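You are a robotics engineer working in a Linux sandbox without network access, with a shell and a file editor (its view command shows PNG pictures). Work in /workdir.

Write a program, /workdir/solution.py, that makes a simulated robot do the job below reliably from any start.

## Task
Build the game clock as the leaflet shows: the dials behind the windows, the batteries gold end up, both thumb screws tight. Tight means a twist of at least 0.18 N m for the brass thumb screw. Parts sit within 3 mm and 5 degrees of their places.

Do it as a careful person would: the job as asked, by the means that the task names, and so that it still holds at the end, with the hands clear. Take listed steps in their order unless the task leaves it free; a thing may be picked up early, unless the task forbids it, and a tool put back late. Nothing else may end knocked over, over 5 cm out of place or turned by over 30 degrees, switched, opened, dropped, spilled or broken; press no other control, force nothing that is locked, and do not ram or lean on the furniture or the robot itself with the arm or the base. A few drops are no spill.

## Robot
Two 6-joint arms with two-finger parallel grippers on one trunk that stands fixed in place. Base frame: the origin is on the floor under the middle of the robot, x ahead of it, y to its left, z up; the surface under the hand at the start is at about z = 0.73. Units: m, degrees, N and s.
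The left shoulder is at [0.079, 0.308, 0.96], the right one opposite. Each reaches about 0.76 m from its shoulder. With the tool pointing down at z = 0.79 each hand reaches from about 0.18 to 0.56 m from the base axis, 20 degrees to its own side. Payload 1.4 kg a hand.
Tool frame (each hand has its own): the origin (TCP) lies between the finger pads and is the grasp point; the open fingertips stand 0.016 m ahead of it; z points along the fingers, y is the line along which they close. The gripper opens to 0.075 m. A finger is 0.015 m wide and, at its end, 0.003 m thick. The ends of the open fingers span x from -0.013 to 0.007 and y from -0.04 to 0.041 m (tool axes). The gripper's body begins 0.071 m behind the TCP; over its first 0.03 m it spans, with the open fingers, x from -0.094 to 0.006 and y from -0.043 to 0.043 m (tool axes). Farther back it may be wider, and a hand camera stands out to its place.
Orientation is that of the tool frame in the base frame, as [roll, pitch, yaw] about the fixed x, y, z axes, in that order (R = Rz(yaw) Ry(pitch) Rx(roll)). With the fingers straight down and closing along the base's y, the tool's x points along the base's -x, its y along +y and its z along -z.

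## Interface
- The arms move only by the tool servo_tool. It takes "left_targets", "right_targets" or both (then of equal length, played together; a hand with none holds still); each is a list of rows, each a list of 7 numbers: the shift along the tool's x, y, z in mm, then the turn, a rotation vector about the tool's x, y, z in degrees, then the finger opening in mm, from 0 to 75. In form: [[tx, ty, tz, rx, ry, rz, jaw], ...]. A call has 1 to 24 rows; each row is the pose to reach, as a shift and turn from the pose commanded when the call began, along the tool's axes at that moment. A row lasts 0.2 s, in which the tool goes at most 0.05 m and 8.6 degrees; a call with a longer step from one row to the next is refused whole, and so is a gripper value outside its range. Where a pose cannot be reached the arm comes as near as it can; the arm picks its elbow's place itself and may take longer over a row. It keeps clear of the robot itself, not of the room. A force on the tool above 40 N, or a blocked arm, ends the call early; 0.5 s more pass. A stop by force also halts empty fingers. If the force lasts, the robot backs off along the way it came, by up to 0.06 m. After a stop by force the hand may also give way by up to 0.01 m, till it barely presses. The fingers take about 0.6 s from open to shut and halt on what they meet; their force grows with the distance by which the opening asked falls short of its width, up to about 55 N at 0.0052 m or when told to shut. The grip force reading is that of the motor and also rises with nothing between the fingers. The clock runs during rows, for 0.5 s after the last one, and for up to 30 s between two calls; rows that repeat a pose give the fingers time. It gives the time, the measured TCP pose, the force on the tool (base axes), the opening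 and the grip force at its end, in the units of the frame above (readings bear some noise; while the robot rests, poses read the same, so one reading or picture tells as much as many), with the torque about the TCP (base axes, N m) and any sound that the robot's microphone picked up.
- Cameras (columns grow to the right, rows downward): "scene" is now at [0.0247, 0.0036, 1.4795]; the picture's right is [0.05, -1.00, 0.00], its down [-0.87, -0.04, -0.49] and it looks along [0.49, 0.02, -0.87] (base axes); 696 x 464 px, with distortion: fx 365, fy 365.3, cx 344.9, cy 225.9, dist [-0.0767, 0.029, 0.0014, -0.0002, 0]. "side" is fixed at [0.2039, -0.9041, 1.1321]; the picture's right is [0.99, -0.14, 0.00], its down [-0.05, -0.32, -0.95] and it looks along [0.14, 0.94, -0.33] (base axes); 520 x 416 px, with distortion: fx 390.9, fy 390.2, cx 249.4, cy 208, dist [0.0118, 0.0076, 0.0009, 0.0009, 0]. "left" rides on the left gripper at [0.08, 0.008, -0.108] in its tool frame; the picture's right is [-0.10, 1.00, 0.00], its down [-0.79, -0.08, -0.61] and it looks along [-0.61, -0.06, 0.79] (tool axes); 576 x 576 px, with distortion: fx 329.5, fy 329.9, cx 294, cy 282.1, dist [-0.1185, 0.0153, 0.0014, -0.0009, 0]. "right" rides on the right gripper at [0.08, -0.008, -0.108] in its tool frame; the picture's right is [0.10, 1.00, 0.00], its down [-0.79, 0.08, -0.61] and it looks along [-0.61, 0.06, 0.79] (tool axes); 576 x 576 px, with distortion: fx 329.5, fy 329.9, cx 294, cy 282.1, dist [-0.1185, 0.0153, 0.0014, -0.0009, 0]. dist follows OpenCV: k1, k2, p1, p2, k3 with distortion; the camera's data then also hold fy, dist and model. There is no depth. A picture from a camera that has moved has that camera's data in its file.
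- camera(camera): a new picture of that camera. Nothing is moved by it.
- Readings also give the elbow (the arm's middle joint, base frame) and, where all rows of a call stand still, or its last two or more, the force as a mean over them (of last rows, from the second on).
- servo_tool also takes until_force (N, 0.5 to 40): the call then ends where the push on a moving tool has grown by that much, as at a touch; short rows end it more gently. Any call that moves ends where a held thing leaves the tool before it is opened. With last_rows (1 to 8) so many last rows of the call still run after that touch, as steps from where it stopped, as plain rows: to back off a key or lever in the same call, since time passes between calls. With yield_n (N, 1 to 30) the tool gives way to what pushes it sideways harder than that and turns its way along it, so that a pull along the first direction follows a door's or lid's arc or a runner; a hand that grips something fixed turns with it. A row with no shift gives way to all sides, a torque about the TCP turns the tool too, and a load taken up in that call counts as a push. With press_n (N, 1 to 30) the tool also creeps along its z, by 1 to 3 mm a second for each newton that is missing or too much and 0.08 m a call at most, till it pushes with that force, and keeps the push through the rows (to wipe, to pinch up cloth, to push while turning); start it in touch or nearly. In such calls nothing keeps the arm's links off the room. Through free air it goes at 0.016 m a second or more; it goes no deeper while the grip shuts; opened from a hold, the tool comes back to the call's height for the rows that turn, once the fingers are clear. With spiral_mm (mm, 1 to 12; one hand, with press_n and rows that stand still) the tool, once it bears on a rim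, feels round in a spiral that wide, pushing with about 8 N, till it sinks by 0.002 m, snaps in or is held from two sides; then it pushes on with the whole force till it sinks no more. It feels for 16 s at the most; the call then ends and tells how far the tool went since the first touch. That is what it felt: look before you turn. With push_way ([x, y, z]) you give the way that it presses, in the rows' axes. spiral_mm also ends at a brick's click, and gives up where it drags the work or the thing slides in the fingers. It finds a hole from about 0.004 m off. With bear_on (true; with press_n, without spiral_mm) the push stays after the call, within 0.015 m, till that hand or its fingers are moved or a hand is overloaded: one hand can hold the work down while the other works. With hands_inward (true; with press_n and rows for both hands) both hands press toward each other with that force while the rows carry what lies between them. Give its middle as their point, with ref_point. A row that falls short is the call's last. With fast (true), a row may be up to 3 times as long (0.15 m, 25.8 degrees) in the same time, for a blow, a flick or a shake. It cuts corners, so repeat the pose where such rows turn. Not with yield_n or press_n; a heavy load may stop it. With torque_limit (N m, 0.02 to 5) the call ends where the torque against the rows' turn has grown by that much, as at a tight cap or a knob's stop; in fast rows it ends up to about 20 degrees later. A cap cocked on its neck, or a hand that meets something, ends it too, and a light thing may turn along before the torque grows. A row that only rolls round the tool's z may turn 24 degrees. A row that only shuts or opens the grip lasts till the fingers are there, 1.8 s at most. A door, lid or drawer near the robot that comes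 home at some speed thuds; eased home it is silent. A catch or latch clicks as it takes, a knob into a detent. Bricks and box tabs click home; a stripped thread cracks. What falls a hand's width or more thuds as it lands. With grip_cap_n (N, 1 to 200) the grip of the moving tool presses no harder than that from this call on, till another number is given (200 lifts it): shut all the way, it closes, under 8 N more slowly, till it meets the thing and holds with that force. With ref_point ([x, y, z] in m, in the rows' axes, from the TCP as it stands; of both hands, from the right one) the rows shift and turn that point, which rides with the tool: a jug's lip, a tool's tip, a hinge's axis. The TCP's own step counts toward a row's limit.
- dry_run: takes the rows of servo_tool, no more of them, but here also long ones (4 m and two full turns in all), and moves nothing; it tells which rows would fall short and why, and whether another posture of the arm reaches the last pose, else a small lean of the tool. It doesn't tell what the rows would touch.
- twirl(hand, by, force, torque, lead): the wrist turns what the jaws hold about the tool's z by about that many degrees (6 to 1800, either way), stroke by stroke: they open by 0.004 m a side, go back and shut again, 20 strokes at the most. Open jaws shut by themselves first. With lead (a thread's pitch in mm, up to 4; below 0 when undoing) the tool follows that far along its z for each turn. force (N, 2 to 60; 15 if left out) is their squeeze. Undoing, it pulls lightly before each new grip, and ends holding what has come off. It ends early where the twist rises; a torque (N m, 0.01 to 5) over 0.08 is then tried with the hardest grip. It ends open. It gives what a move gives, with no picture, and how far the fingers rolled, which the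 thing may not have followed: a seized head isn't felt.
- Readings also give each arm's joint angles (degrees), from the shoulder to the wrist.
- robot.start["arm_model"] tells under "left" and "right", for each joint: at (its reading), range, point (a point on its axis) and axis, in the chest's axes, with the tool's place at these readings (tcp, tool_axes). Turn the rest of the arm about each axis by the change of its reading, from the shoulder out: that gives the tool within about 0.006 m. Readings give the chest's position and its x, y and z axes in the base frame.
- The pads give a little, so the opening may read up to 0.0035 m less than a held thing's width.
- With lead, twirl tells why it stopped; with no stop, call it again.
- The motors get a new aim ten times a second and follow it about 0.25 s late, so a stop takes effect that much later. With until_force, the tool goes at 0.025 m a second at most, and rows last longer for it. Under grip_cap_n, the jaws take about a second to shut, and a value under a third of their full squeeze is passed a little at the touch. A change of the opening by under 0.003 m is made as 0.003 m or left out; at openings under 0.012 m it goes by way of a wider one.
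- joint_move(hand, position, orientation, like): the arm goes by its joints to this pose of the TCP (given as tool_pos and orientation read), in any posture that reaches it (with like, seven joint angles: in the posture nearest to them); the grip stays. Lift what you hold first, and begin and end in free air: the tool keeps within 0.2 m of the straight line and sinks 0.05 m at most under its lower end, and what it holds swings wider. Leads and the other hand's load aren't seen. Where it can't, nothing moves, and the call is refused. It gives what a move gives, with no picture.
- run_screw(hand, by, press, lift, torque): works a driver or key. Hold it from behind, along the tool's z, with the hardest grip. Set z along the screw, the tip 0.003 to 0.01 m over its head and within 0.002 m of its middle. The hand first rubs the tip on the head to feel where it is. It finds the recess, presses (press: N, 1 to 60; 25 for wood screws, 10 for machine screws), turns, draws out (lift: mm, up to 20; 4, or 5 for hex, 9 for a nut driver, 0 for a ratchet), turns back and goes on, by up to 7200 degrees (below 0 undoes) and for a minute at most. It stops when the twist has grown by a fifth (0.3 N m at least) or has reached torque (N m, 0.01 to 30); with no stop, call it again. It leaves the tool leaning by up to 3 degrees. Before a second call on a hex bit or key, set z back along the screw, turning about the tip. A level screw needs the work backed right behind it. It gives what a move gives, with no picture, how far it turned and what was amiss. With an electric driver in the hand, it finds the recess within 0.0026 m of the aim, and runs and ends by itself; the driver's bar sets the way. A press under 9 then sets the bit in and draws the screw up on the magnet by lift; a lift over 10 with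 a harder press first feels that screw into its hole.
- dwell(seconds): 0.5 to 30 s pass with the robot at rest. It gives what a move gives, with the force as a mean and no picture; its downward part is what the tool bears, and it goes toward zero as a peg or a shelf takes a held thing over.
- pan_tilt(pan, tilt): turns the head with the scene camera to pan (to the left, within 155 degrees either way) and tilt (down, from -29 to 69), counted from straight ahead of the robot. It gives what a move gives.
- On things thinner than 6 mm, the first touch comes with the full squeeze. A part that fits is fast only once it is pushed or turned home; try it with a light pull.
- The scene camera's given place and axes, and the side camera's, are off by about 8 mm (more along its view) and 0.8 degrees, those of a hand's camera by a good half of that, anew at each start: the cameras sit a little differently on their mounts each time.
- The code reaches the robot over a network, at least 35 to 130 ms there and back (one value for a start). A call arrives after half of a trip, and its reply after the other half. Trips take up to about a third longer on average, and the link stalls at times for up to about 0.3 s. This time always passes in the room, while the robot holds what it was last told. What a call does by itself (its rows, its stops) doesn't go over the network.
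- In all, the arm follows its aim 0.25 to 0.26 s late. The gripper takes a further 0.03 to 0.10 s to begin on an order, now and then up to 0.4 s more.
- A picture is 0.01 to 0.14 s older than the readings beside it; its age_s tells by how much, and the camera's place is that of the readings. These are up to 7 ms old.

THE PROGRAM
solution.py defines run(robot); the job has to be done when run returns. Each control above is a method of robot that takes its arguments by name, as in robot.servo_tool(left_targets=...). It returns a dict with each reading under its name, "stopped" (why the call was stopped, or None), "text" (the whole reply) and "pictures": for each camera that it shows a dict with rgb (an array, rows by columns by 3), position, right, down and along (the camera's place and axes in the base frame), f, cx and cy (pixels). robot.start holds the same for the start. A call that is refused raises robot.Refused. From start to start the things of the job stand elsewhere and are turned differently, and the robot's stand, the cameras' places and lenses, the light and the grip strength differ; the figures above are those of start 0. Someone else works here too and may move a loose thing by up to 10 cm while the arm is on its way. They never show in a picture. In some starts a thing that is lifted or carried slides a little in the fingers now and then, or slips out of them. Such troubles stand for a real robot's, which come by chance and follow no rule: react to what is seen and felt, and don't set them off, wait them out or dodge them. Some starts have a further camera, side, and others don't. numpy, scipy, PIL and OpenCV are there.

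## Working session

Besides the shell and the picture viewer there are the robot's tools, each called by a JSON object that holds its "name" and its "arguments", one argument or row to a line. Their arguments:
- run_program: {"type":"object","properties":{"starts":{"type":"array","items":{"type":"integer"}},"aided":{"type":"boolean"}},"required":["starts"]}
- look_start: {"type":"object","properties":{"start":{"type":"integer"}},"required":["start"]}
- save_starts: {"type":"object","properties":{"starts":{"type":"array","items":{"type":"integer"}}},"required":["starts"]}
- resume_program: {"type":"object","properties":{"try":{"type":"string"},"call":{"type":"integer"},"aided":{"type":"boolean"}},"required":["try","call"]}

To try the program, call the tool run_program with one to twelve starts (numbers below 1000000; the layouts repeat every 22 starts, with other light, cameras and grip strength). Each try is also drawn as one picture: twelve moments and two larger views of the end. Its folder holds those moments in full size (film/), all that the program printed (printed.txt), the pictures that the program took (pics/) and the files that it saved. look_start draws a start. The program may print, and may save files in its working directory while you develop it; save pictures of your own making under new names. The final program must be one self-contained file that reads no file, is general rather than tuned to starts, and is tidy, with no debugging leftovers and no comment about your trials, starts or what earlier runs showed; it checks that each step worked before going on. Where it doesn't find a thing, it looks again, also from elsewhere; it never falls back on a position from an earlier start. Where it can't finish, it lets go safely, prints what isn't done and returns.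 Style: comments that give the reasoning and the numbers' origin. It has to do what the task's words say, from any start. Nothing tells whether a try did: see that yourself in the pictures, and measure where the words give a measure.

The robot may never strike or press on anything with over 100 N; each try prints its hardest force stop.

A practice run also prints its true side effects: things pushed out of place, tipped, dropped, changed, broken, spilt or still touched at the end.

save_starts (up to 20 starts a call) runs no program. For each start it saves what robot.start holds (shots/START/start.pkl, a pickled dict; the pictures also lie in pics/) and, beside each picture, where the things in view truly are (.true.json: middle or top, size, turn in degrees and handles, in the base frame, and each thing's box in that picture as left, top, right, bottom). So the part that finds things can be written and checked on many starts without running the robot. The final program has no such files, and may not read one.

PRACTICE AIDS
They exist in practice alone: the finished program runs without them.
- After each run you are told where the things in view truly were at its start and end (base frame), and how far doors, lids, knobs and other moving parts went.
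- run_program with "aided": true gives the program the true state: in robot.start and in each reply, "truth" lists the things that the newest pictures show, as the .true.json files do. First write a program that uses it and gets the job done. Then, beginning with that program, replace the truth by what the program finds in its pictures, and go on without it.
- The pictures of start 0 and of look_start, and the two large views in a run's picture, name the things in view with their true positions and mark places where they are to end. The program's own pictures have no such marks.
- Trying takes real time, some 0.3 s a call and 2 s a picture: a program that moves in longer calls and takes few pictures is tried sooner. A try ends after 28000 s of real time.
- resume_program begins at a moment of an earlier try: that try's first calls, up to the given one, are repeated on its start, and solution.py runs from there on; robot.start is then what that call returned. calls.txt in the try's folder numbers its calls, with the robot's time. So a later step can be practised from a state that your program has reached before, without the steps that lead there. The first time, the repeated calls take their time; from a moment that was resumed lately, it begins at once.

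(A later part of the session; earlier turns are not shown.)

```bash
cd /workdir; cat src/50_world.py
```

```text
# ---------------------------------------------------------------------------------- world

class Thing:
    """A part or a holder. Its pose counts from its parent: the base, an arm's tool or a thing."""

    def __init__(self, kind, slot, local):
        self.kind, self.shape, self.slots = kind, SHAPES[kind], slice(slot, slot + 6)
        self.local, self.parent = local, None
        self.belief = 0  # grows with each sighting, falls when it is missed in plain view
        self.facing = 0  # evidence that it is not turned end for end
        self.seen = -1  # the number of the last picture that showed it
        self.hidden = False  # the last picture could not tell
        self.play = None  # how it may have slid in the fingers or stuck above its seat (covariance)
        self.failures = []  # poses of the tool in which it could not be gripped
        self.speed, self.track = np.zeros(3), None  # if it rolls; and when and where it showed

    def pose(self):
        if self.parent is None:
            return self.local
        return (self.parent.tool() if isinstance(self.parent, Arm) else self.parent.pose()) @ self.local

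    def ahead(self, seconds):
        return shifted(self.pose(), self.speed * seconds)

    def time_it(self, time):
        """Finds its speed from two sightings. A round part on its side may wander on for minutes."""
        T = self.pose()
        if self.parent or self.kind not in ROUND or abs(T[2, 2]) > 0.15:
            self.speed, self.track = np.zeros(3), None
        elif self.track is None or time > self.track[0] + 30 or T[:3, 2] @ self.track[1][:3, 2] < 0.9:
            self.track = time, T
        elif time > self.track[0] + 4:
            way = (self.middle() - apply(self.track[1], self.shape.middle)) * (1, 1, 0)
            self.speed, self.track = way / (time - self.track[0]) * (norm(way) > 5 * MM), (time, T)

    def place(self, parent, T):
        self.parent, self.local, self.play = parent, np.eye(4), None
        self.speed = self.speed * (parent is None)
        self.local = inv(self.pose()) @ T

    def root(self):
        """The arm that carries it, by itself or on something else; None if it stands."""
        return self.parent.root() if isinstance(self.parent, Thing) else self.parent

    def middle(self):
        return apply(self.pose(), self.shape.middle)


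class Fit:
    """A shape fitted to a picture, with its pose in the camera; see View.align and View.check."""

    def __init__(self, *results):
        self.motion, self.matrix, self.vector, self.support, self.marks = results[:5]
        self.agree, self.spill, self.share = results[5:]
        self.pose, self.score, self.end_on = None, None, False


# Scores of fits run up to 1: one that needs no second thought, one that will do for a new
# thing, and one that will do for a thing where it was expected.
SURE, FRESH, GOOD = 0.8, 0.72, 0.62
UNIQUE = ("case", "closed case", "top", "pane holder")
MOVED = 0.13  # someone may move a thing by 10 cm; a first guess at it is good to 3 cm


class World:
    """All that is known: a Kalman filter over the arms' errors and the things' poses."""
    ROOM = 40  # things, with some to spare for false ones

    def __init__(self, start):
        self.arms = [Arm("left", 0, start), Arm("right", 36, start)]
        self.things, self.pictures, self.time = [], 0, start["time_s"]
        self.case = None  # the one that is built on, once that is settled
        self.sought = set(SHAPES) - {"closed case"}  # the kinds that may lie on the table
        self.astray = set()  # the kinds that are missed, and may have fallen anywhere
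        self.excused = []  # things that were just missed in a picture, but then found in their place
        self.P = block_diag(*[arm.prior()[1] for arm in self.arms], np.zeros((6 * self.ROOM,) * 2))
        self.ground, self.rng = Ground(self.arms), np.random.default_rng(0)

    # -- the filter

    def sway(self, owner, camera=False):
        """The motion of a tool, a camera or a thing, in base axes, for each error."""
        M = np.zeros((6, len(self.P)))
        if isinstance(owner, Arm):
            M[:, owner.slots] = owner.sway(camera)
        elif owner is not None:
            M = self.sway(owner.parent)
            M[:, owner.slots] += adjoint(owner.pose())
        return M

    def update(self, H, matrix, vector, noise=0):
        """Takes in information (matrix, vector) on the motion H @ errors, plus some noise."""
        PH = self.P @ H.T
        gain = PH @ np.linalg.inv(np.eye(len(H)) + matrix @ (H @ PH + noise))
        change = gain @ vector
        self.P -= gain @ matrix @ PH.T
        self.P = (self.P + self.P.T) / 2
        for arm in self.arms:
            arm.errors += change[arm.slots].reshape(6, 6)
        for thing in self.things:
            thing.local = thing.local @ nudge(change[thing.slots])

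    def moved(self, arm, travel):
        """Forgets an arm's drift after so much joint travel; it holds for about 30 degrees."""
        keep = np.exp(-travel / (30 * DEG))
        drift = np.arange(18, 24) + arm.slots.start
        arm.errors[3] *= keep
        self.P[drift] *= keep
        self.P[:, drift] *= keep
        self.P[drift, drift] += (1 - keep ** 2) * Arm.DOUBT[18:24] ** 2

    def tick(self, time):
        """Lets things roll on, for half a minute after they last showed."""
        for thing in self.children(None):
            if thing.speed.any() and self.time < thing.track[0] + 30:
                thing.local = thing.ahead(time - self.time)
                self.unsettle(thing, spread((1, 1, 0), (0, 0, 1)) * (time - self.time))
        self.time = time

    def doubt(self, thing, covariance, frame=None):
        """A covariance of motions in this frame, or about a thing's middle, in the thing's axes."""
        A = adjoint(inv(thing.pose()) @ (pose(p=thing.middle()) if frame is None else frame))
        return A @ covariance @ A.T

    def unsettle(self, thing, covariance, frame=None):
        self.P[thing.slots, thing.slots] += self.doubt(thing, covariance, frame)

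    def attach(self, thing, parent):
        """Gives a thing a new parent where it is, and carries the errors over."""
        T = thing.pose()
        H = adjoint(inv(T)) @ (self.sway(thing) - self.sway(parent))
        self.P[thing.slots] = H @ self.P
        self.P[:, thing.slots] = self.P @ H.T
        thing.place(parent, T)

    def reset(self, thing, T, covariance, parent=None, frame=None):
        """Starts a thing's estimate anew at pose T."""
        thing.place(parent, T)
        self.P[thing.slots] = self.P[:, thing.slots] = 0
        self.unsettle(thing, covariance, frame)

    def add(self, kind, T, covariance, parent=None):
        used = {thing.slots.start for thing in self.things}
        thing = Thing(kind, min(set(range(72, len(self.P), 6)) - used), T)
        self.things.append(thing)
        self.reset(thing, T, covariance, parent)
        return thing

    def forget(self, thing):
        for child in self.children(thing):
            self.forget(child)
        self.things.remove(thing)

    def children(self, parent):
        return [thing for thing in self.things if thing.parent is parent]

    def named(self, *kinds):
        return sorted((t for t in self.things if t.kind in kinds), key=lambda t: -t.belief)

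    def obstacles(self, *without):
        """(shape, pose) of everything that is not in a hand."""
        return [(t.shape, t.pose()) for t in self.things if t.root() not in without + tuple(self.arms)
                and t not in without and t.parent not in without]

    # -- pictures

    def scene(self, arm, *without):
        """What can hide something from an arm's camera, in that camera's axes."""
        back = inv(arm.camera())
        return [(t.shape, back @ t.pose()) for t in self.things
                if t.kind != "pane" and t not in without and (t.parent or t) not in without]

    def other_arm(self, arm):
        """The pixels that the other arm covers in this arm's picture."""
        other = next(a for a in self.arms if a is not arm)
        frames = other.frames()
        centres, radii = arm_spheres(frames)
        seen = apply(inv(arm.camera()), np.vstack([apply(frames[-1], hand_points(other.width)), centres]))
        mask, pixels = np.zeros(arm.lens.size[::-1], np.uint8), arm.lens.project(seen)
        sizes = (np.r_[HAND_RADII, radii] + 3 * MM) * arm.lens.f[0] / np.maximum(seen[:, 2], 0.02)
        for pixel, size in zip(pixels[seen[:, 2] > 0.02], sizes[seen[:, 2] > 0.02]):
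            cv2.circle(mask, pixel.round().astype(int).tolist(), int(size) + 1, 1, -1)
        return mask > 0

    def gauge(self, arm, view):
        """Finds the camera's place on its mount from the fingertips, when table is behind them."""
        T = inv(arm.eye())
        if sum(abs(width - arm.width) < 0.02 for width in arm.gauged) >= 2 or self.children(arm):
            return
        pixels = arm.lens.project(apply(T, arm.finger_marks(T)[0]))
        behind = lookup(view.colours, pixels[:, None] + grid((-20, 0, 20), (-25, -10)))
        if np.mean(behind == COLOURS.index("table")) < 0.65 or \
                np.mean(np.isin(behind, (COLOURS.index("table"), COLOURS.index("dark")))) < 0.97:
            return
        H = adjoint(inv(arm.tool())) @ (self.sway(arm) - self.sway(arm, True))
        found = view.align(arm.finger_marks, T, H @ self.P @ H.T + spread(0.05, 0.02), self.rng)
        if found and found[3] > 0.8:
            # Blur makes the thin tips look thicker, so their distance is not taken from this.
            along = np.r_[0.03 * unit(FINGER[0, 0] * Z - arm.eye()[:3, 3]), 0, 0, 0]
            self.update(H, *found[1:3], np.outer(along, along))
            arm.gauged.append(arm.width)

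    def trial(self, arm, view, shape, T, prior, others, certain=False, riders=()):
        """Fits a shape near pose T (base frame) to a picture. None if the picture can't tell.

        Unless it is certain what the thing is, more of its colour beside it speaks against it.
        If it is certain, a close view of a corner is as good as a far view of most of it.
        riders: the things that sit in it, which hide some of it wherever it is.
        """
        def beside(at):
            return others + [(t.shape, at @ t.local) for t in riders if t.kind != "pane"]

        T = inv(arm.camera()) @ T
        found = view.align(lambda at: view.marks(shape, at, beside(at)), T, prior, self.rng)
        if found is None:
            return None
        fit = Fit(*found, *view.check(shape, T @ nudge(found[0]), beside(T @ nudge(found[0]))))
        fit.pose = T @ nudge(fit.motion)
        if (rim := shape.end_rim(inv(fit.pose)[:3, 3])) is not None:
            # A rim by itself tells in which direction it lies (to 0.7 px), and no more.
            way = rim - inv(fit.pose)[:3, 3]
            H = adjoint(inv(pose(swing(Z, way), rim)))[:2] * arm.lens.f[0] / (0.7 * norm(way))
            fit.matrix, fit.vector, fit.end_on = H.T @ H, H.T @ H @ fit.motion, True
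        fit.share = max(fit.share, min(fit.marks / 200, 0.7) * (certain and shape.radius > 0.1))
        fit.score = fit.support - 2 * max(fit.spill - 0.02, 0) * (not certain) - max(0.55 - fit.agree, 0)
        fit.score -= max(fit.motion @ np.linalg.solve(prior, fit.motion) - 20, 0) / 40
        here, there = self.stems(arm, view, shape, arm.camera() @ fit.pose)
        fit.dev = here, there  # DEV
        fit.score += 0.15 * here - 0.4 * max(there - here, 0)
        return fit

    def stems(self, arm, view, shape, T):
        """How plainly a lying part's stem shows where it should, and on the head's other side."""
        if not level_stem(shape, T):
            return 0, 0
        return [view.stem(shape, inv(arm.camera()) @ way) for way in (T, end_for_end(shape, T))]

    def relation(self, arm, thing):
        """The motion of a thing against an arm's camera, in its own axes, for each error."""
        return adjoint(inv(thing.pose())) @ (self.sway(thing) - self.sway(arm, True))

    def sight(self, arm, view, thing, extra=0):
        H = self.relation(arm, thing)
        certain = thing.parent is not None or thing is self.case or thing.belief > 2
        fit = self.trial(arm, view, thing.shape, thing.pose(), H @ self.P @ H.T + spread(0.05, 0.02) + extra,
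                         self.scene(arm, thing), certain, self.children(thing))
        self.note(arm, view, thing.kind, fit, "old")  # DEV
        return fit

    def second_sight(self, arm, view, thing):
        """Seeks a thing that fits badly farther off, as far as its play goes."""
        fit = self.sight(arm, view, thing)
        if fit and fit.score <= SURE and thing.play is not None:
            wider = self.sight(arm, view, thing, thing.play)
            if not (wider and wider.share > 0.3 and wider.score > max(fit.score + 0.1, GOOD)):
                wider = thing.parent is arm and fit.score < GOOD and self.swung(arm, view, thing, fit.score + 0.2)
            if wider:
                self.P[thing.slots, thing.slots] += thing.play
                return wider
        return fit

    def swung(self, arm, view, thing, least):
        """Finds a thing that has swung round between the pads, if it fits at least so well.

        Brass mirrors the wood and never fits well there, so it is the stem that has to show.
        """
        local, stemmed = thing.local, thing.shape in STEMMED
        best = max(least, 0.5 if thing.kind == "screw" else FRESH), None, local
        for angle in np.array([18, -18, 36, -36, 54, -54, 72, -72]) * DEG:
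            thing.local = pose(about(Y, angle), PAD * Z) @ pose(p=-PAD * Z) @ local
            fit = self.sight(arm, view, thing, thing.play)
            if fit and fit.share > 0.5 and fit.score > best[0] and not fit.end_on and (
                    not stemmed or view.stem(thing.shape, fit.pose) > 0.3):
                best = fit.score, fit, thing.local
        thing.local = best[2]
        return best[1]

    def accept(self, arm, thing, fit):
        """Takes in a fit's edges, unless they contradict what has been learnt since it began."""
        H, now = self.relation(arm, thing), gap(thing.pose(), arm.camera() @ fit.pose)
        vector = fit.vector + fit.matrix @ (now - fit.motion)
        prior = H @ self.P @ H.T + spread(0.05, 0.02)
        motion = np.linalg.solve(fit.matrix + np.linalg.inv(prior), vector)
        if motion @ np.linalg.solve(prior, motion) + (motion - now) @ fit.matrix @ (motion - now) > 40:
            return False
        # All edges of a thing may be off alike, by half a pixel; that tells on a small, far one.
        way, radius = thing.middle() - arm.camera()[:3, 3], thing.shape.radius
        bias = 0.5 * norm(way) / arm.lens.f[0] * np.r_[1, 1, norm(way) / radius, [1 / radius] * 3]
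        noise = self.doubt(thing, np.diag(bias ** 2), pose(swing(Z, way), thing.middle()))
        self.update(H, fit.matrix, vector, noise * (thing.parent is None))
        thing.seen, thing.belief = self.pictures, min(thing.belief + 1, 4)
        return True

    def turn_over(self, arm, view, case):
        """The case fits its outline either way round; its windows and wells tell which is right."""
        others = self.scene(arm, case)
        for sign, turned in ((1, np.eye(4)), (-1, HALF_TURN)):
            T = inv(arm.camera()) @ case.pose() @ turned
            points, across, step, plain = view.marks(case.shape, T, others)
            x, y, z = points.T / MM
            # The windows' rims, and the wells and the edge of the block that they are in.
            own = (y < -36.5) | (np.abs(z - 74) < 0.5) & (y > 5) & (y < 28) & (np.abs(x) > 12)
            if own.any():
                pixels, normals, _ = view.slopes(T, points[own], across[own])
                strength = view.crossings(pixels, normals, step[own], plain[own], 1.5)[1].max(1)
                case.facing += sign * np.sum(strength - 0.25) / 20
        if case.facing < 0:
            case.facing *= -1
            self.flip(case)

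    def slacks(self, kind, T, view, blob):
        """The doubts about a new thing's pose, each with its handicap. It lies flat on the
        table, or else it leans or stands on another thing that it touches."""
        tilt = 2 if kind == "screw" else 0.3 if kind in ROUND else 0.1
        yield 0, spread((30, 30, 0.15 + tilt / 5), (tilt, tilt, 10))
        points = apply(T, SHAPES[kind].body)
        beside = lookup(view.labels, blob[::len(blob) // 300 + 1, None] + grid((-4, 4), (-4, 4)))
        if kind in PINCHES and kind != "case" and (np.mean(beside == COLOURS.index("pine")) > 0.03 or any(
                t.shape.distance(apply(inv(t.pose()), points)).min() < 3 * MM
                for t in self.children(None) if t.kind != kind and t.shape.radius > 0.04)):
            yield 0.12, spread((30, 30, 6), (12, 12, 10))

    def unexplained(self, arm, view, margin=3):
        """A picture's labels without the things that are known to be there."""
        labels = view.labels.copy()
        for thing in self.things:
            if thing.kind != "pane" and (thing.seen == self.pictures or thing.root() or thing.hidden):
                labels[view.outline(thing.shape, inv(arm.camera()) @ thing.pose(), margin)] = UNSEEN
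        return labels

    def blobs(self, arm, labels, colour, level=0.03):
        """The pixels of each patch of a colour that has a part's size at this level above the table."""
        mask = cv2.morphologyEx((labels == COLOURS.index(colour)).astype(np.uint8), cv2.MORPH_OPEN, np.ones((2, 2)))
        count, blobs, boxes, _ = cv2.connectedComponentsWithStats(mask)
        for i in 1 + np.argsort(-boxes[1:count, 4])[:10]:
            left, top, width, height, area = boxes[i]
            window = np.s_[max(top - 6, 0):top + height + 6, max(left - 6, 0):left + width + 6]
            inside = (blobs[window] == i).astype(np.uint8)
            rim = labels[window][cv2.dilate(inside, np.ones((11, 11))) > cv2.dilate(inside, np.ones((5, 5)))]
            # Pictures of the parts on the leaflet have white all round; a tab has its movement.
            ground = np.isin(rim, [COLOURS.index(c) for c in ("table", "dark")[:1 + (colour == "red")]])
            blob = np.argwhere(inside)[:, ::-1] + (window[1].start, window[0].start)
            way = arm.camera()[:3, :3] @ arm.lens.rays(blob.mean(0))[0]
            depth = (TABLE + level - arm.camera()[2, 3]) / min(way[2], -1e-3)
            size = area * (depth / arm.lens.f[0] / MM) ** 2
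            if area >= 14 and ground.mean() > 0.12 and depth * norm(way) < 0.75 and \
                    SIZES[colour][0] < size < SIZES[colour][1]:
                yield blob

    def discover(self, arm, view, colour, doubtful):
        """Tries the kinds that this colour stands for on each blob that nothing explains.

        doubtful: the fits of known things that were only fair; a new guess has to beat them.
        """
        kinds = [kind for kind in SIGNS[colour] if kind in self.sought]
        labels = self.unexplained(arm, view)
        for blob in self.blobs(arm, labels, colour) if kinds else ():
            if np.mean(lookup(labels, blob) == UNSEEN) > 0.5:
                continue
            # The usual way of lying comes first, unless another fits clearly better.
            guesses = sorted(((score * (0.85 if n else 1), T, kind, n)
                              for kind in kinds for n, rest in enumerate(RESTING[kind])
                              for score, T in view.guess(kind, rest, colour, blob, labels, arm.camera(), self.rng)),
                             key=lambda guess: -guess[0])
            best = None
            for score, T, kind, lie in guesses[:4]:
                if score < max(0.3 * len(blob), 0.7 * guesses[0][0]):
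                    break
                shape = SHAPES[kind]
                if np.diff(self.stems(arm, view, shape, T)) > 0.5:
                    T = end_for_end(shape, T)
                rivals = [t for t in self.children(None) if t.seen < self.pictures and t.kind in SIGNS[colour]
                          and norm(t.middle() - apply(T, shape.middle)) <
                          (MOVED * (t.kind == kind) if t is self.case else 0.025 + 0.3 * shape.radius)]
                riders = self.children(self.case) if self.case in rivals else []
                if riders and T[:3, 0] @ self.case.pose()[:3, 0] < 0:
                    T = T @ HALF_TURN
                for handicap, slack in self.slacks(kind, T, view, blob):
                    fit = self.trial(arm, view, shape, T, self.pinned(arm, shape, T, slack),
                                     self.scene(arm, *rivals), riders=riders)
                    self.note(arm, view, kind, fit, f"new{lie} {handicap}")  # DEV
                    if fit and fit.share > (0.75 if colour == "pine" else 0.4) and \
                            not self.collides(shape, arm.camera() @ fit.pose):
                        fit.score -= handicap + 0.08 * (lie > 0) + 0.3 * max(0.9 - fit.share, 0)
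                        fit.score -= 0.2 * (fit.end_on and bool(rivals))
                        if best is None or fit.score > best[0].score:
                            best = fit, kind, T, slack, rivals
            if best and best[0].score > max([FRESH] + [doubtful[t].score + 0.05 for t in best[4] if t in doubtful]):
                thing = self.admit(arm, *best)
                labels[view.outline(thing.shape, inv(arm.camera()) @ thing.pose(), 3)] = UNSEEN

    def discover_stray(self, arm, view, kind, doubtful):
        """Seeks a fallen part in any pose, on or against anything: wherever its colours show
        in the picture, but not in a drawing of all that is known.

        A part that may not be in its seat is left out of the drawing; then the better fit wins.
        """
        shape, camera = SHAPES[kind], arm.camera()
        unsure = next((t for t in doubtful if t.kind == kind and t.parent is self.case and t.belief <= 2
                       and t.seen < self.pictures and not t.hidden), None)
        scene = self.scene(arm, unsure)
        ticks = [np.arange(1, n, 3) for n in arm.lens.size[::-1]]
        rays = arm.lens.rays(grid(*ticks)[:, ::-1])
        depth, drawn, _ = cast(scene, rays)
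        depth = np.minimum(depth, (camera[2, 3] - TABLE) / np.maximum(-rays @ camera[2, :3], 1e-3))
        depth, drawn = (a.reshape(len(ticks[0]), -1).repeat(3, 0).repeat(3, 1) for a in (depth, drawn))
        own = np.flatnonzero(AGREE[np.unique(shape.tint)].max(0) > 0.5)
        labels = np.where((drawn > 0) & ~np.isin(view.labels, [*own, UNSEEN]), np.uint8(0), view.labels)
        for label in own:
            expected = (AGREE[drawn, label] > 0.5) | ~AGREE.any(1)[drawn]
            labels[(labels == label) & (cv2.dilate(expected.astype(np.uint8), np.ones((9, 9))) > 0)] = UNSEEN
        colour, slack = next(c for c in SIGNS if kind in SIGNS[c]), spread(4, 12)
        for blob in list(self.blobs(arm, labels, colour, 0.07))[:3]:
            fits = []
            poses = camera @ view.tumble(kind, colour, blob, labels, depth, self.rng)
            for T in poses[self.ground.at(self.ground.inside, apply(poses, shape.middle)) >= 0]:
                fit = self.trial(arm, view, shape, T, self.pinned(arm, shape, T, slack), scene)
                self.note(arm, view, kind, fit, "stray")  # DEV
                rivals = [unsure] if unsure and norm(unsure.middle() - apply(T, shape.middle)) < 0.03 else []
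                if fit and fit.share > 0.6 and not fit.end_on and not self.collides(shape, camera @ fit.pose) and \
                        fit.score > max([FRESH] + [doubtful[t].score + 0.1 for t in rivals]):
                    fits.append((fit, kind, T, slack, rivals))
            if fits:
                self.admit(arm, *max(fits, key=lambda found: found[0].score))
                return

    def pinned(self, arm, shape, T, slack):
        """The doubt about a guess, in its own axes: its blob fixes it across the line of sight."""
        middle, slots = apply(T, shape.middle), np.s_[arm.slots, arm.slots]
        A, H = adjoint(inv(T) @ pose(p=middle)), adjoint(inv(T)) @ arm.sway(True)
        sideways = adjoint(inv(pose(swing(Z, middle - arm.camera()[:3, 3]), middle)) @ T)[:2]
        sideways /= 2 * MM + 0.04 * shape.radius
        return np.linalg.inv(np.linalg.inv(A @ slack @ A.T + H @ self.P[slots] @ H.T) + sideways.T @ sideways)

    def collides(self, shape, T):
        inner = apply(T, shape.skin - shape.normal * 3 * MM)
        return any(np.mean(t.shape.distance(apply(inv(t.pose()), inner)) < 0) > 0.15
                   for t in self.things if t.seen == self.pictures)

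    def admit(self, arm, fit, kind, T, slack, rivals):
        """Takes in a new sighting. If that kind is missed near by, it is the same thing, moved."""
        gone = [t for t in self.children(None) if t.seen < self.pictures and t.kind == kind and
                (kind in UNIQUE or not t.hidden) and norm(t.middle() - apply(T, SHAPES[kind].middle)) < MOVED]
        thing = next((t for t in rivals + gone if t.kind == kind), None)
        if thing is None:
            if len(self.things) > self.ROOM - 3:
                self.forget(min(self.children(None), key=lambda t: t.belief))
            thing = self.add(kind, T, slack)
            if kind == "pane holder" and "pane" in self.sought:
                # The pane stands 15 mm deep in the slot, which leaves it a little play.
                self.add("pane", shifted(T, 5 * MM * Z), spread((0.6, 0.6, 0.1), (0.8, 0.8, 0.2)), thing)
        else:
            backward = T[:3, 0] @ thing.pose()[:3, 0] < 0
            self.reset(thing, T, slack)
        self.accept(arm, thing, fit)
        if thing in rivals + gone and backward and kind in UNIQUE:
            self.flip(thing)
        for rival in rivals:
            if rival is not thing:
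                self.forget(rival)
        return thing

    def flip(self, thing):
        """Turns a thing's estimate end for end."""
        A = adjoint(HALF_TURN)
        thing.local = thing.local @ HALF_TURN
        self.P[thing.slots] = A @ self.P[thing.slots]
        self.P[:, thing.slots] = self.P[:, thing.slots] @ A.T

    def digest(self, arm, picture):
        """Takes in a picture of an arm's camera, made where the arm now stands."""
        self.pictures += 1
        view = View(picture, arm.lens)
        self.gauge(arm, view)
        view.hide(arm.mask(arm.width, 3 if arm.gauged else 18) | self.other_arm(arm))
        if self.case and not self.case.root():
            # The work on the case pushes it about.
            self.case.play = self.doubt(self.case, spread((6, 6, 0), (0, 0, 3)))
        # What shows whole and plainly fixes the camera first; the rest is then sought closely.
        doubtful = {}
        for first in (True, False):
            for thing in sorted(self.things, key=lambda t: (t.kind == "pane", -t.shape.radius)):
                if thing.seen < self.pictures and (first or thing in doubtful):
                    fit = self.sight(arm, view, thing) if first else self.second_sight(arm, view, thing)
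                    thing.hidden = fit is None or fit.share < 0.5
                    if fit:
                        # The case is not left in doubt, as the parts in it are sought from it.
                        plain = fit.share > (0.75 if first else 0.15) and fit.score > SURE
                        plain |= not first and thing is self.case and fit.share > 0.4 and fit.score > GOOD
                        if not (plain and self.accept(arm, thing, fit)):
                            doubtful[thing] = fit
        for colour in SIGNS:
            self.discover(arm, view, colour, doubtful)
        for kind in sorted(self.astray):
            self.discover_stray(arm, view, kind, doubtful)
        for thing, fit in doubtful.items():
            if thing in self.things and thing.seen < self.pictures:
                if fit.share > 0.4 and fit.score > GOOD:
                    self.accept(arm, thing, fit)
                elif fit.share > 0.6 and fit.agree < 0.2 and fit.support < 0.65 and thing not in self.excused and (
                        not isinstance(thing.parent, Thing) or thing.parent.seen == self.pictures):
                    thing.belief = max(thing.belief - 2, 0)
        for thing in self.named("case"):
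            if thing.seen == self.pictures and not self.children(thing):
                self.turn_over(arm, view, thing)
        for thing in self.children(None):
            if thing.belief <= 0 and thing is not self.case:
                self.forget(thing)
            elif thing.seen == self.pictures:
                thing.time_it(self.time)
        self.ground.record(self.unexplained(arm, view, 5), arm.lens, arm.camera(),
                           [t for t in self.children(None) if t.seen == self.pictures])
        return view

    def note(self, *a):  # DEV
        pass  # DEV
```

```bash
cd /workdir; cat src/70_grips.py | sed -n 55,116p; ls runs | grep ^054; grep -n "Trouble\|CRASH\|Giving\|dropped\|seated\|Not done" runs/054_start220/log.txt | head -60
```

```text
            a[free] for a in (tool, width, cost, approach, opening))


def workable(tools):
    """Grips that can come and go straight up: closing about level, fingers not level."""
    return (np.abs(tools[..., 2, 1]) < 0.48) & (tools[..., 2, 2] < -0.3)


class Seat:
    """A part's place in the case, and heights of its foot on the way there (mm): inside, where
    it can only slide on down; mouth, where it meets the tight opening; over, clear of all."""

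    def __init__(self, kind, x, y, z, inside, mouth, over):
        self.kind, self.local, self.thing = kind, pose(p=np.array([x, y, z]) * MM), None
        self.inside, self.mouth, self.over = ((height - z) * MM for height in (inside, mouth, over))
        self.poses = alike(kind, self.local)
        self.drop = self.cost = None
        self.failures = []  # the moves to it that went wrong
        self.twist = 0.0  # of a screw, as measured (N m)

    def misfit(self, case, thing):
        """How far a thing is from this seat: shift and turn in the case's axes."""
        return gap(self.local, like(self.kind, inv(case.pose()) @ thing.pose(), self.local))

    def holds(self, case, thing):
        """Whether a thing is seen to sit here. Pictures are good to about 3 mm, and a thing that
        is held up stands too high or leans. Little shows of one that sits deep."""
        off = self.misfit(case, thing) / max(self.mouth / 0.025, 1)
        return thing.belief > 0 and norm(off[:2]) < 5 * MM and off[2] < 4 * MM and norm(off[3:]) < 5 * DEG

    def fill(self, world, thing):
        """Takes a thing as sitting here, until a picture shows it otherwise."""
        world.reset(thing, world.case.pose() @ self.local, spread((0.5, 0.5, 1), 0.7), world.case)
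        thing.play, thing.belief, self.thing = world.doubt(thing, spread((3, 3, 5), 5)), 2, thing

    def prepare(self, grips, scene):
        """How far above the seat each grip has to let go, so that the fingers clear the scene."""
        tools = self.poses[:, None] @ grips.tool
        widths = np.broadcast_to(grips.width + NARROW, tools.shape[:2])
        self.drop = np.full(tools.shape[:2], np.inf)
        left = workable(tools) & (np.abs(tools[..., 2, 1]) < 0.01) & (grips.cost < ROUGH)
        for drop in np.linspace(0, self.inside, int(self.inside / (3 * MM)) + 2):
            points = apply(shifted(tools[left], drop * Z), hand_points(widths[left]))
            free = nearest(points, HAND_RADII, scene, 3 * MM) > 2 * MM
            self.drop[left] = np.where(free, drop, np.inf)
            left[left] = ~free
        self.cost = self.drop / 0.03 + (angle_between(tools[..., :3, 2], -Z) / (45 * DEG)) ** 2


def seats(grips):
    """The leaflet's steps 2 to 6. Seen from the windows, -x is on the left."""
    steps = [Seat("pane", 0, -28, 12, 50, 104, 112),
             *both(lambda s: [Seat("movement", s * 43, -10, 16, 40, 74, 112)]),
             Seat("rocker", 0, 0, 92, 97.5, 102, 112),
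             *both(lambda s: [Seat("battery", s * 43, 19.3, 46, 67, 74, 112)]),
             Seat("top", 0, 0, 98, 101, 104, 116),
             Seat("black plunger", -43, 0, 100, 108, 118.7, 134),
             Seat("white plunger", 43, 0, 100, 108, 118.7, 134),
             *both(lambda s: [Seat("screw", s * 95, 0, 101.5, 105, 110.4, 122)])]
    for i, seat in enumerate(steps):
        seat.prepare(grips[seat.kind], [(SHAPES["case"], np.eye(4))] + [(SHAPES[s.kind], s.local) for s in steps[:i]])
    return steps
054_start218
054_start219
054_start220
054_start221
054_start222
054_start223
054_start224
054_start225
054_start226
054_start227
054_start228
054_start229
62:  seated True False 3 [-0.0, 0.2, -0.0, 0.3, -0.0, 0.3]
80:  seated True True 3 [-0.0, -0.1, -1.0, 0.7, -0.2, -0.0]
101:  seated True False 3 [-1.8, -2.9, 9.8, -1.7, -1.8, 0.3]
102:  seated False True 2 [0.0, -0.0, 0.0, -0.0, 0.0, 0.0]
103:  seated False False 2 [0.0, -0.0, 0.0, 0.0, -0.0, -0.0]
104:  seated False True 2 [0.0, -0.0, -0.0, -0.0, 0.0, -0.0]
105:Trouble: the movement is not in its seat.
113:Trouble: not found: movement.
117:Trouble: not found: movement.
123:Trouble: the movement can't be made out from above it.
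124:Trouble: list.remove(x): x not in list.
138:CRASH
143:Trouble: not found: movement.
148:Trouble: not found: movement.
154:Trouble: not found: movement.
157:Trouble: not found: movement.
158:Giving up on the movement (part 3).
159:Not done: the movement is not in; the rocker is not in; the battery is not in; the battery is not in; the top is not in; the black plunger is not in; the white plunger is not in; the screw is not in; the screw is not in
```

```bash
cd /workdir; tail -n 60 runs/054_start224/log.txt | cut -c1-220
```

```text
   holder 4 [ 310. -231.  741.] yaw -90 tilt 0
   case 4 [490. 107. 783.] yaw -91 tilt 0
   movement 4 [589. -27. 768.] yaw -131 tilt 0
   black plunger 4 [581. 223. 749.] yaw -7 tilt 0
   battery 2 [561. 104. 755.] yaw -14 tilt 0
== finding the case | call 82 look 22 t 166 cpu 28
facing 12.4
== choosing its place | call 82 look 22 t 166 cpu 28
site (array([ 0.34, -0.06]), 180, []) [10.3 10.3 25.8]
== moving the case | call 82 look 22 t 166 cpu 42
case left cost 0.0 0 tilt 50/50 skew 0 t 166.1
  look 0 True False [-0.0, 0.0, 0.0, 0.0, 0.0, -0.0]
  look 1 False False [-0.0, 0.0, -0.0, 0.0, 0.0, -0.0]
  look 2 True False [-0.0, 0.0, 0.0, 0.0, 0.0, -0.0]
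  miss [-0.8, -0.9, -1.2, 0.2, -0.2, 0.0]
  width 11.9 of 12.0, 55 N
  hold True False case True [0.3, -3.3, -7.1, -2.0, -0.2, 0.1]
  hold True False case True [-0.0, 0.1, -0.1, -0.0, 0.0, -0.0]
  down [1.8, -4.1, -1.9, 0.7, 0.4, -0.2]
  put False [0.0, 0.0, 0.0, 0.0, 0.0, 0.0]
== the pane (part 1) | call 106 look 28 t 220 cpu 45
pane left cost 0.9 0 tilt 10/10 skew 0 t 220.5
  look 0 False False [-0.0, 0.0, 0.0, -0.0, 0.0, 0.0]
  look 1 True False [-0.2, 0.7, -0.0, 0.1, 0.0, -0.0]
  look 2 True False [-0.3, 0.6, 0.0, 0.0, 0.1, 0.0]
  miss [0.4, 1.7, 2.7, -0.4, -0.0, 0.3]
  miss [-0.4, -2.0, -1.5, -0.0, 0.1, -0.0]
  width 2.0 of 3.0, 55 N
  hold True False case False [-1.9, 0.1, 0.4, 0.0, 0.3, -0.2]
  hold True False case True [1.7, -0.3, 0.1, -0.2, -0.9, 0.1]
  hold True False case True [0.1, 0.0, 0.1, 0.0, -0.1, 0.0]
  thread [-5.1, 3.9, 102.2, 0.2, 3.0, 0.1]
  thread [-4.1, 3.0, 92.1, 0.2, 3.1, 0.1]
  thread [2.9, 3.0, 91.2, 0.2, 3.1, 0.0]
  thread [3.2, 4.2, 83.2, -0.2, 0.3, -0.2]
  thread [2.7, -0.7, 85.3, 0.2, 0.1, 0.0]
  peck 0 mouth 92.0 drop 20.5 [3.5, -0.2, 83.8, 0.1, 0.0, -0.1]
Trouble: the left arm was stopped: stopped in row 5 (left hand): the held thing left the tool; the commanded pose is now the measured one.
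The pane was dropped.
== the pane (part 1) | call 137 look 34 t 272 cpu 50
  anchor [2.1, 1.2, 0.9, -0.0, 0.3, -0.2]
  anchor [-1.8, -1.9, -0.1, 0.1, -0.0, 0.1]
  anchor [-1.7, -1.5, 1.2, 0.0, -0.0, -0.1]
Trouble: not found: pane.
== the pane (part 1) | call 207 look 52 t 408 cpu 66
  anchor [0.5, -1.9, -0.9, 0.2, 0.1, 0.2]
  anchor [2.1, -0.0, 0.8, 0.0, 0.3, 0.0]
  anchor [-1.3, -1.9, -0.5, 0.1, -0.0, -0.1]
Trouble: not found: pane.
== the pane (part 1) | call 277 look 70 t 541 cpu 80
  anchor [0.1, -2.1, 0.7, 0.0, 0.1, -0.1]
  anchor [1.4, 0.5, 2.0, 0.0, 0.3, -0.2]
Trouble: not found: pane.
== the pane (part 1) | call 347 look 88 t 681 cpu 94
  anchor [-0.7, 1.7, -1.2, -0.2, 0.0, 0.0]
  anchor [0.2, 2.5, 0.5, -0.3, 0.1, -0.2]
Trouble: not found: pane.
Giving up on the pane (part 1).
Not done: the pane is not in; the movement is not in; the movement is not in; the rocker is not in; the battery is not in; the battery is not in; the top is not in; the black plunger is not in; the white plunger is not i
== end | call 424 look 106 t 805 cpu 107
```

```bash
cd /workdir; sed -n 62,160p runs/054_start220/log.txt | cut -c1-200; ls runs/054_start220 runs/054_start220/pics | head -120 | tr '\n' ' '
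```

```text
  seated True False 3 [-0.0, 0.2, -0.0, 0.3, -0.0, 0.3]
== the movement (part 2) | call 160 look 40 t 326 cpu 65
movement left cost 0.8 0 tilt 20/20 skew 0 t 325.7
  look 0 True False [-0.0, 0.0, 0.0, -0.0, -0.0, -0.0]
  look 1 True False [0.0, -0.1, 0.0, -0.0, -0.0, -0.0]
  look 2 True False [0.0, -0.2, 0.1, 0.0, -0.0, -0.0]
  miss [0.8, 1.1, 0.7, -0.1, 0.0, -0.1]
  width 13.2 of 13.8, 56 N
  hold True False case False [0.2, 0.6, -1.1, 0.0, -0.1, 0.3]
  hold True False case True [-0.0, -0.1, -0.0, -0.2, 0.0, -0.0]
  hold True False case True [-0.0, 0.2, 0.1, 0.1, -0.0, -0.0]
  peck 0 mouth 58.0 drop 0.0 [0.1, 0.6, 51.7, 0.0, 0.1, -0.1]
  peck 1 mouth 58.0 drop 0.0 [0.5, -0.8, 36.6, 0.0, 0.2, -0.3]
  peck 2 mouth 58.0 drop 0.0 [-0.5, 0.3, 21.1, -0.1, 0.0, 0.1]
  peck 3 mouth 58.0 drop 0.0 [-0.3, -0.6, 4.2, 0.1, -0.1, 0.0]
  peck 4 mouth 58.0 drop 0.0 [-0.4, -0.7, -2.1, 0.1, -0.0, 0.0]
  hold False True case True [0.0, -0.0, -0.0, -0.0, -0.0, 0.0]
  depth [-0.2, -0.8, -1.6, 0.0, -0.1, 0.0]
  seated True True 3 [-0.0, -0.1, -1.0, 0.7, -0.2, -0.0]
== the movement (part 3) | call 189 look 48 t 377 cpu 69
movement right cost 1.1 0 tilt 0/0 skew 0 t 265.9
  anchor [2.1, 0.2, 0.3, -0.0, 0.2, 0.0]
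  anchor [-1.6, 2.1, 0.0, -0.2, 0.2, -0.3]
  look 0 True False [-0.0, 0.0, -0.0, 0.0, -0.0, 0.1]
  look 1 True False [-0.1, -0.2, -0.0, 0.0, 0.0, 0.1]
  look 2 True False [-0.2, -0.3, -0.0, 0.0, 0.0, 0.1]
  miss [0.1, 0.0, 1.6, -0.2, 0.2, 0.1]
  width 9.0 of 9.8, 54 N
  hold True False case True [0.2, -0.3, -0.5, -0.3, 0.1, 0.3]
  hold True False case True [-0.7, -0.5, -0.1, -0.4, 0.6, 0.2]
  hold False False case False [0.0, -0.0, -0.0, -0.0, 0.0, 0.0]
  peck 0 mouth 58.0 drop 0.0 [-0.4, 2.3, 56.6, 0.6, 0.2, 0.1]
  peck 1 mouth 58.0 drop 0.0 [-0.4, -0.2, 50.1, 0.1, -0.1, -0.1]
  peck 2 mouth 58.0 drop 0.0 [1.3, -1.0, 33.9, 0.0, -0.1, -0.2]
  peck 3 mouth 58.0 drop 0.0 [1.2, -0.6, 18.8, 0.1, -0.2, 0.1]
  peck 4 mouth 58.0 drop 0.0 [0.5, -1.5, 2.7, -0.1, -0.2, 0.1]
  peck 5 mouth 58.0 drop 0.0 [1.5, -0.8, -0.7, 0.0, -0.2, 0.0]
  hold True False case True [0.3, 0.1, -0.9, -0.0, -0.2, -0.0]
  depth [0.6, -1.4, -1.2, -0.1, -0.4, 0.3]
  seated True False 3 [-1.8, -2.9, 9.8, -1.7, -1.8, 0.3]
  seated False True 2 [0.0, -0.0, 0.0, -0.0, 0.0, 0.0]
  seated False False 2 [0.0, -0.0, 0.0, 0.0, -0.0, -0.0]
  seated False True 2 [0.0, -0.0, -0.0, -0.0, 0.0, -0.0]
Trouble: the movement is not in its seat.
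  anchor [-0.6, 1.7, 1.1, -0.1, 0.0, 0.0]
== the movement (part 3) | call 238 look 61 t 469 cpu 79
  anchor [-1.3, -4.8, -0.3, 0.6, -0.1, -0.1]
  anchor [-2.0, 0.8, 0.3, 0.0, -0.1, 0.1]
  anchor [0.2, 2.6, 0.2, -0.2, 0.0, -0.0]
  anchor [0.3, 1.9, -3.4, -0.4, 0.0, -0.1]
  anchor [-0.8, -0.8, 1.9, 0.1, -0.1, 0.1]
Trouble: not found: movement.
== the movement (part 3) | call 312 look 80 t 620 cpu 101
  anchor [1.8, 1.3, -1.6, -0.2, 0.1, -0.2]
  anchor [1.3, -0.9, -2.8, -0.2, 0.0, -0.1]
Trouble: not found: movement.
== the movement (part 3) | call 384 look 99 t 767 cpu 126
movement right cost 10.5 None tilt 35/30 skew 0 t 775.7
  look 0 True True [0.1, 0.3, 0.0, 0.1, 0.2, 0.1]
  look 1 False False [0.1, 0.3, 0.0, 0.2, 0.1, 0.1]
  look 2 False False [0.1, 0.3, 0.0, 0.2, 0.1, 0.0]
Trouble: the movement can't be made out from above it.
Trouble: list.remove(x): x not in list.
Traceback (most recent call last):
  File "/workdir/dev/sol.py", line 3189, in attempt
    return move()
  File "/workdir/dev/sol.py", line 3194, in <lambda>
    move = lambda suspect=getattr(trouble, "thing", None): self.recover(suspect)
                                                           ~~~~~~~~~~~~^^^^^^^^^
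  File "/workdir/dev/sol.py", line 3143, in recover
    world.forget(suspect)
    ~~~~~~~~~~~~^^^^^^^^^
  File "/workdir/dev/sol.py", line 1066, in forget
    self.things.remove(thing)
    ~~~~~~~~~~~~~~~~~~^^^^^^^
ValueError: list.remove(x): x not in list
CRASH
== the movement (part 3) | call 405 look 105 t 811 cpu 132
  anchor [0.8, 2.5, 2.5, -0.4, 0.2, -0.2]
  anchor [-0.7, 2.0, 1.2, -0.2, 0.1, -0.2]
  anchor [1.7, 1.7, -0.8, 0.2, 0.0, -0.0]
Trouble: not found: movement.
== the movement (part 3) | call 475 look 123 t 955 cpu 151
  anchor [-1.8, -0.8, -1.5, 0.2, -0.0, -0.2]
  anchor [1.1, -1.4, 1.7, 0.2, 0.2, 0.2]
  anchor [-2.0, 0.7, -0.8, -0.2, -0.2, 0.2]
Trouble: not found: movement.
== the movement (part 3) | call 551 look 142 t 1110 cpu 173
  anchor [0.6, 2.2, 0.3, -0.2, -0.0, 0.0]
  anchor [0.4, 2.1, -0.4, -0.2, -0.0, -0.1]
  anchor [1.5, 0.1, 1.4, 0.0, 0.4, 0.0]
  anchor [1.6, -1.1, -1.3, -0.1, 0.1, -0.3]
Trouble: not found: movement.
== the movement (part 3) | call 632 look 161 t 1286 cpu 195
  anchor [2.5, 0.2, 0.7, 0.0, 0.2, -0.0]
Trouble: not found: movement.
Giving up on the movement (part 3).
Not done: the movement is not in; the rocker is not in; the battery is not in; the battery is not in; the top is not in; the black plunger is not in; the white plunger is not in; the screw is not in; 
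== end | call 710 look 180 t 1422 cpu 218
runs/054_start220: c123.pkl c160.pkl c189.pkl c238.pkl c312.pkl c384.pkl c405.pkl c475.pkl c551.pkl c632.pkl c710.pkl c96.pkl calls.txt film film.png log.txt pics printed.txt rec.pkl solution.py  runs/054_start220/pics: 000_left.json 000_left.png 000_right.json 000_right.png 000_scene.json 000_scene.png 000_side.json 000_side.png 005_left.json 005_left.png 007_right.json 007_right.png 014_left.json 014_left.png 018_left.json 018_left.png 021_left.json 021_left.png 025_left.json 025_left.png 033_right.json 033_right.png 037_right.json 037_right.png 041_right.json 041_right.png 044_right.json 044_right.png 053_left.json 053_left.png 057_left.json 057_left.png 061_left.json 061_left.png 066_left.json 066_left.png 074_right.json 074_right.png 078_right.json 078_right.png 082_right.json 082_right.png 085_right.json 085_right.png 091_left.json 091_left.png 095_left.json 095_left.png 098_left.json 098_left.png 101_left.json 101_left.png 108_right.json 108_right.png 112_right.json 112_right.png 115_right.json 115_right.png 118_right.json 118_right.png 125_right.json 125_right.png 128_right.json 128_right.png 131_right.json 131_right.png 140_right.json 140_right.png 143_right.json 143_right.png 150_right.json 150_right.png 157_left.json 157_left.png 160_left.json 160_left.png 162_left.json 162_left.png 169_left.json 169_left.png 173_left.json 173_left.png 175_left.json 175_left.png 187_left.json 187_left.png 191_left.json 191_left.png 196_left.json 196_left.png 200_left.json 200_left.png 202_left.json 202_left.png 206_left.json 206_left.png 209_left.json 
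```

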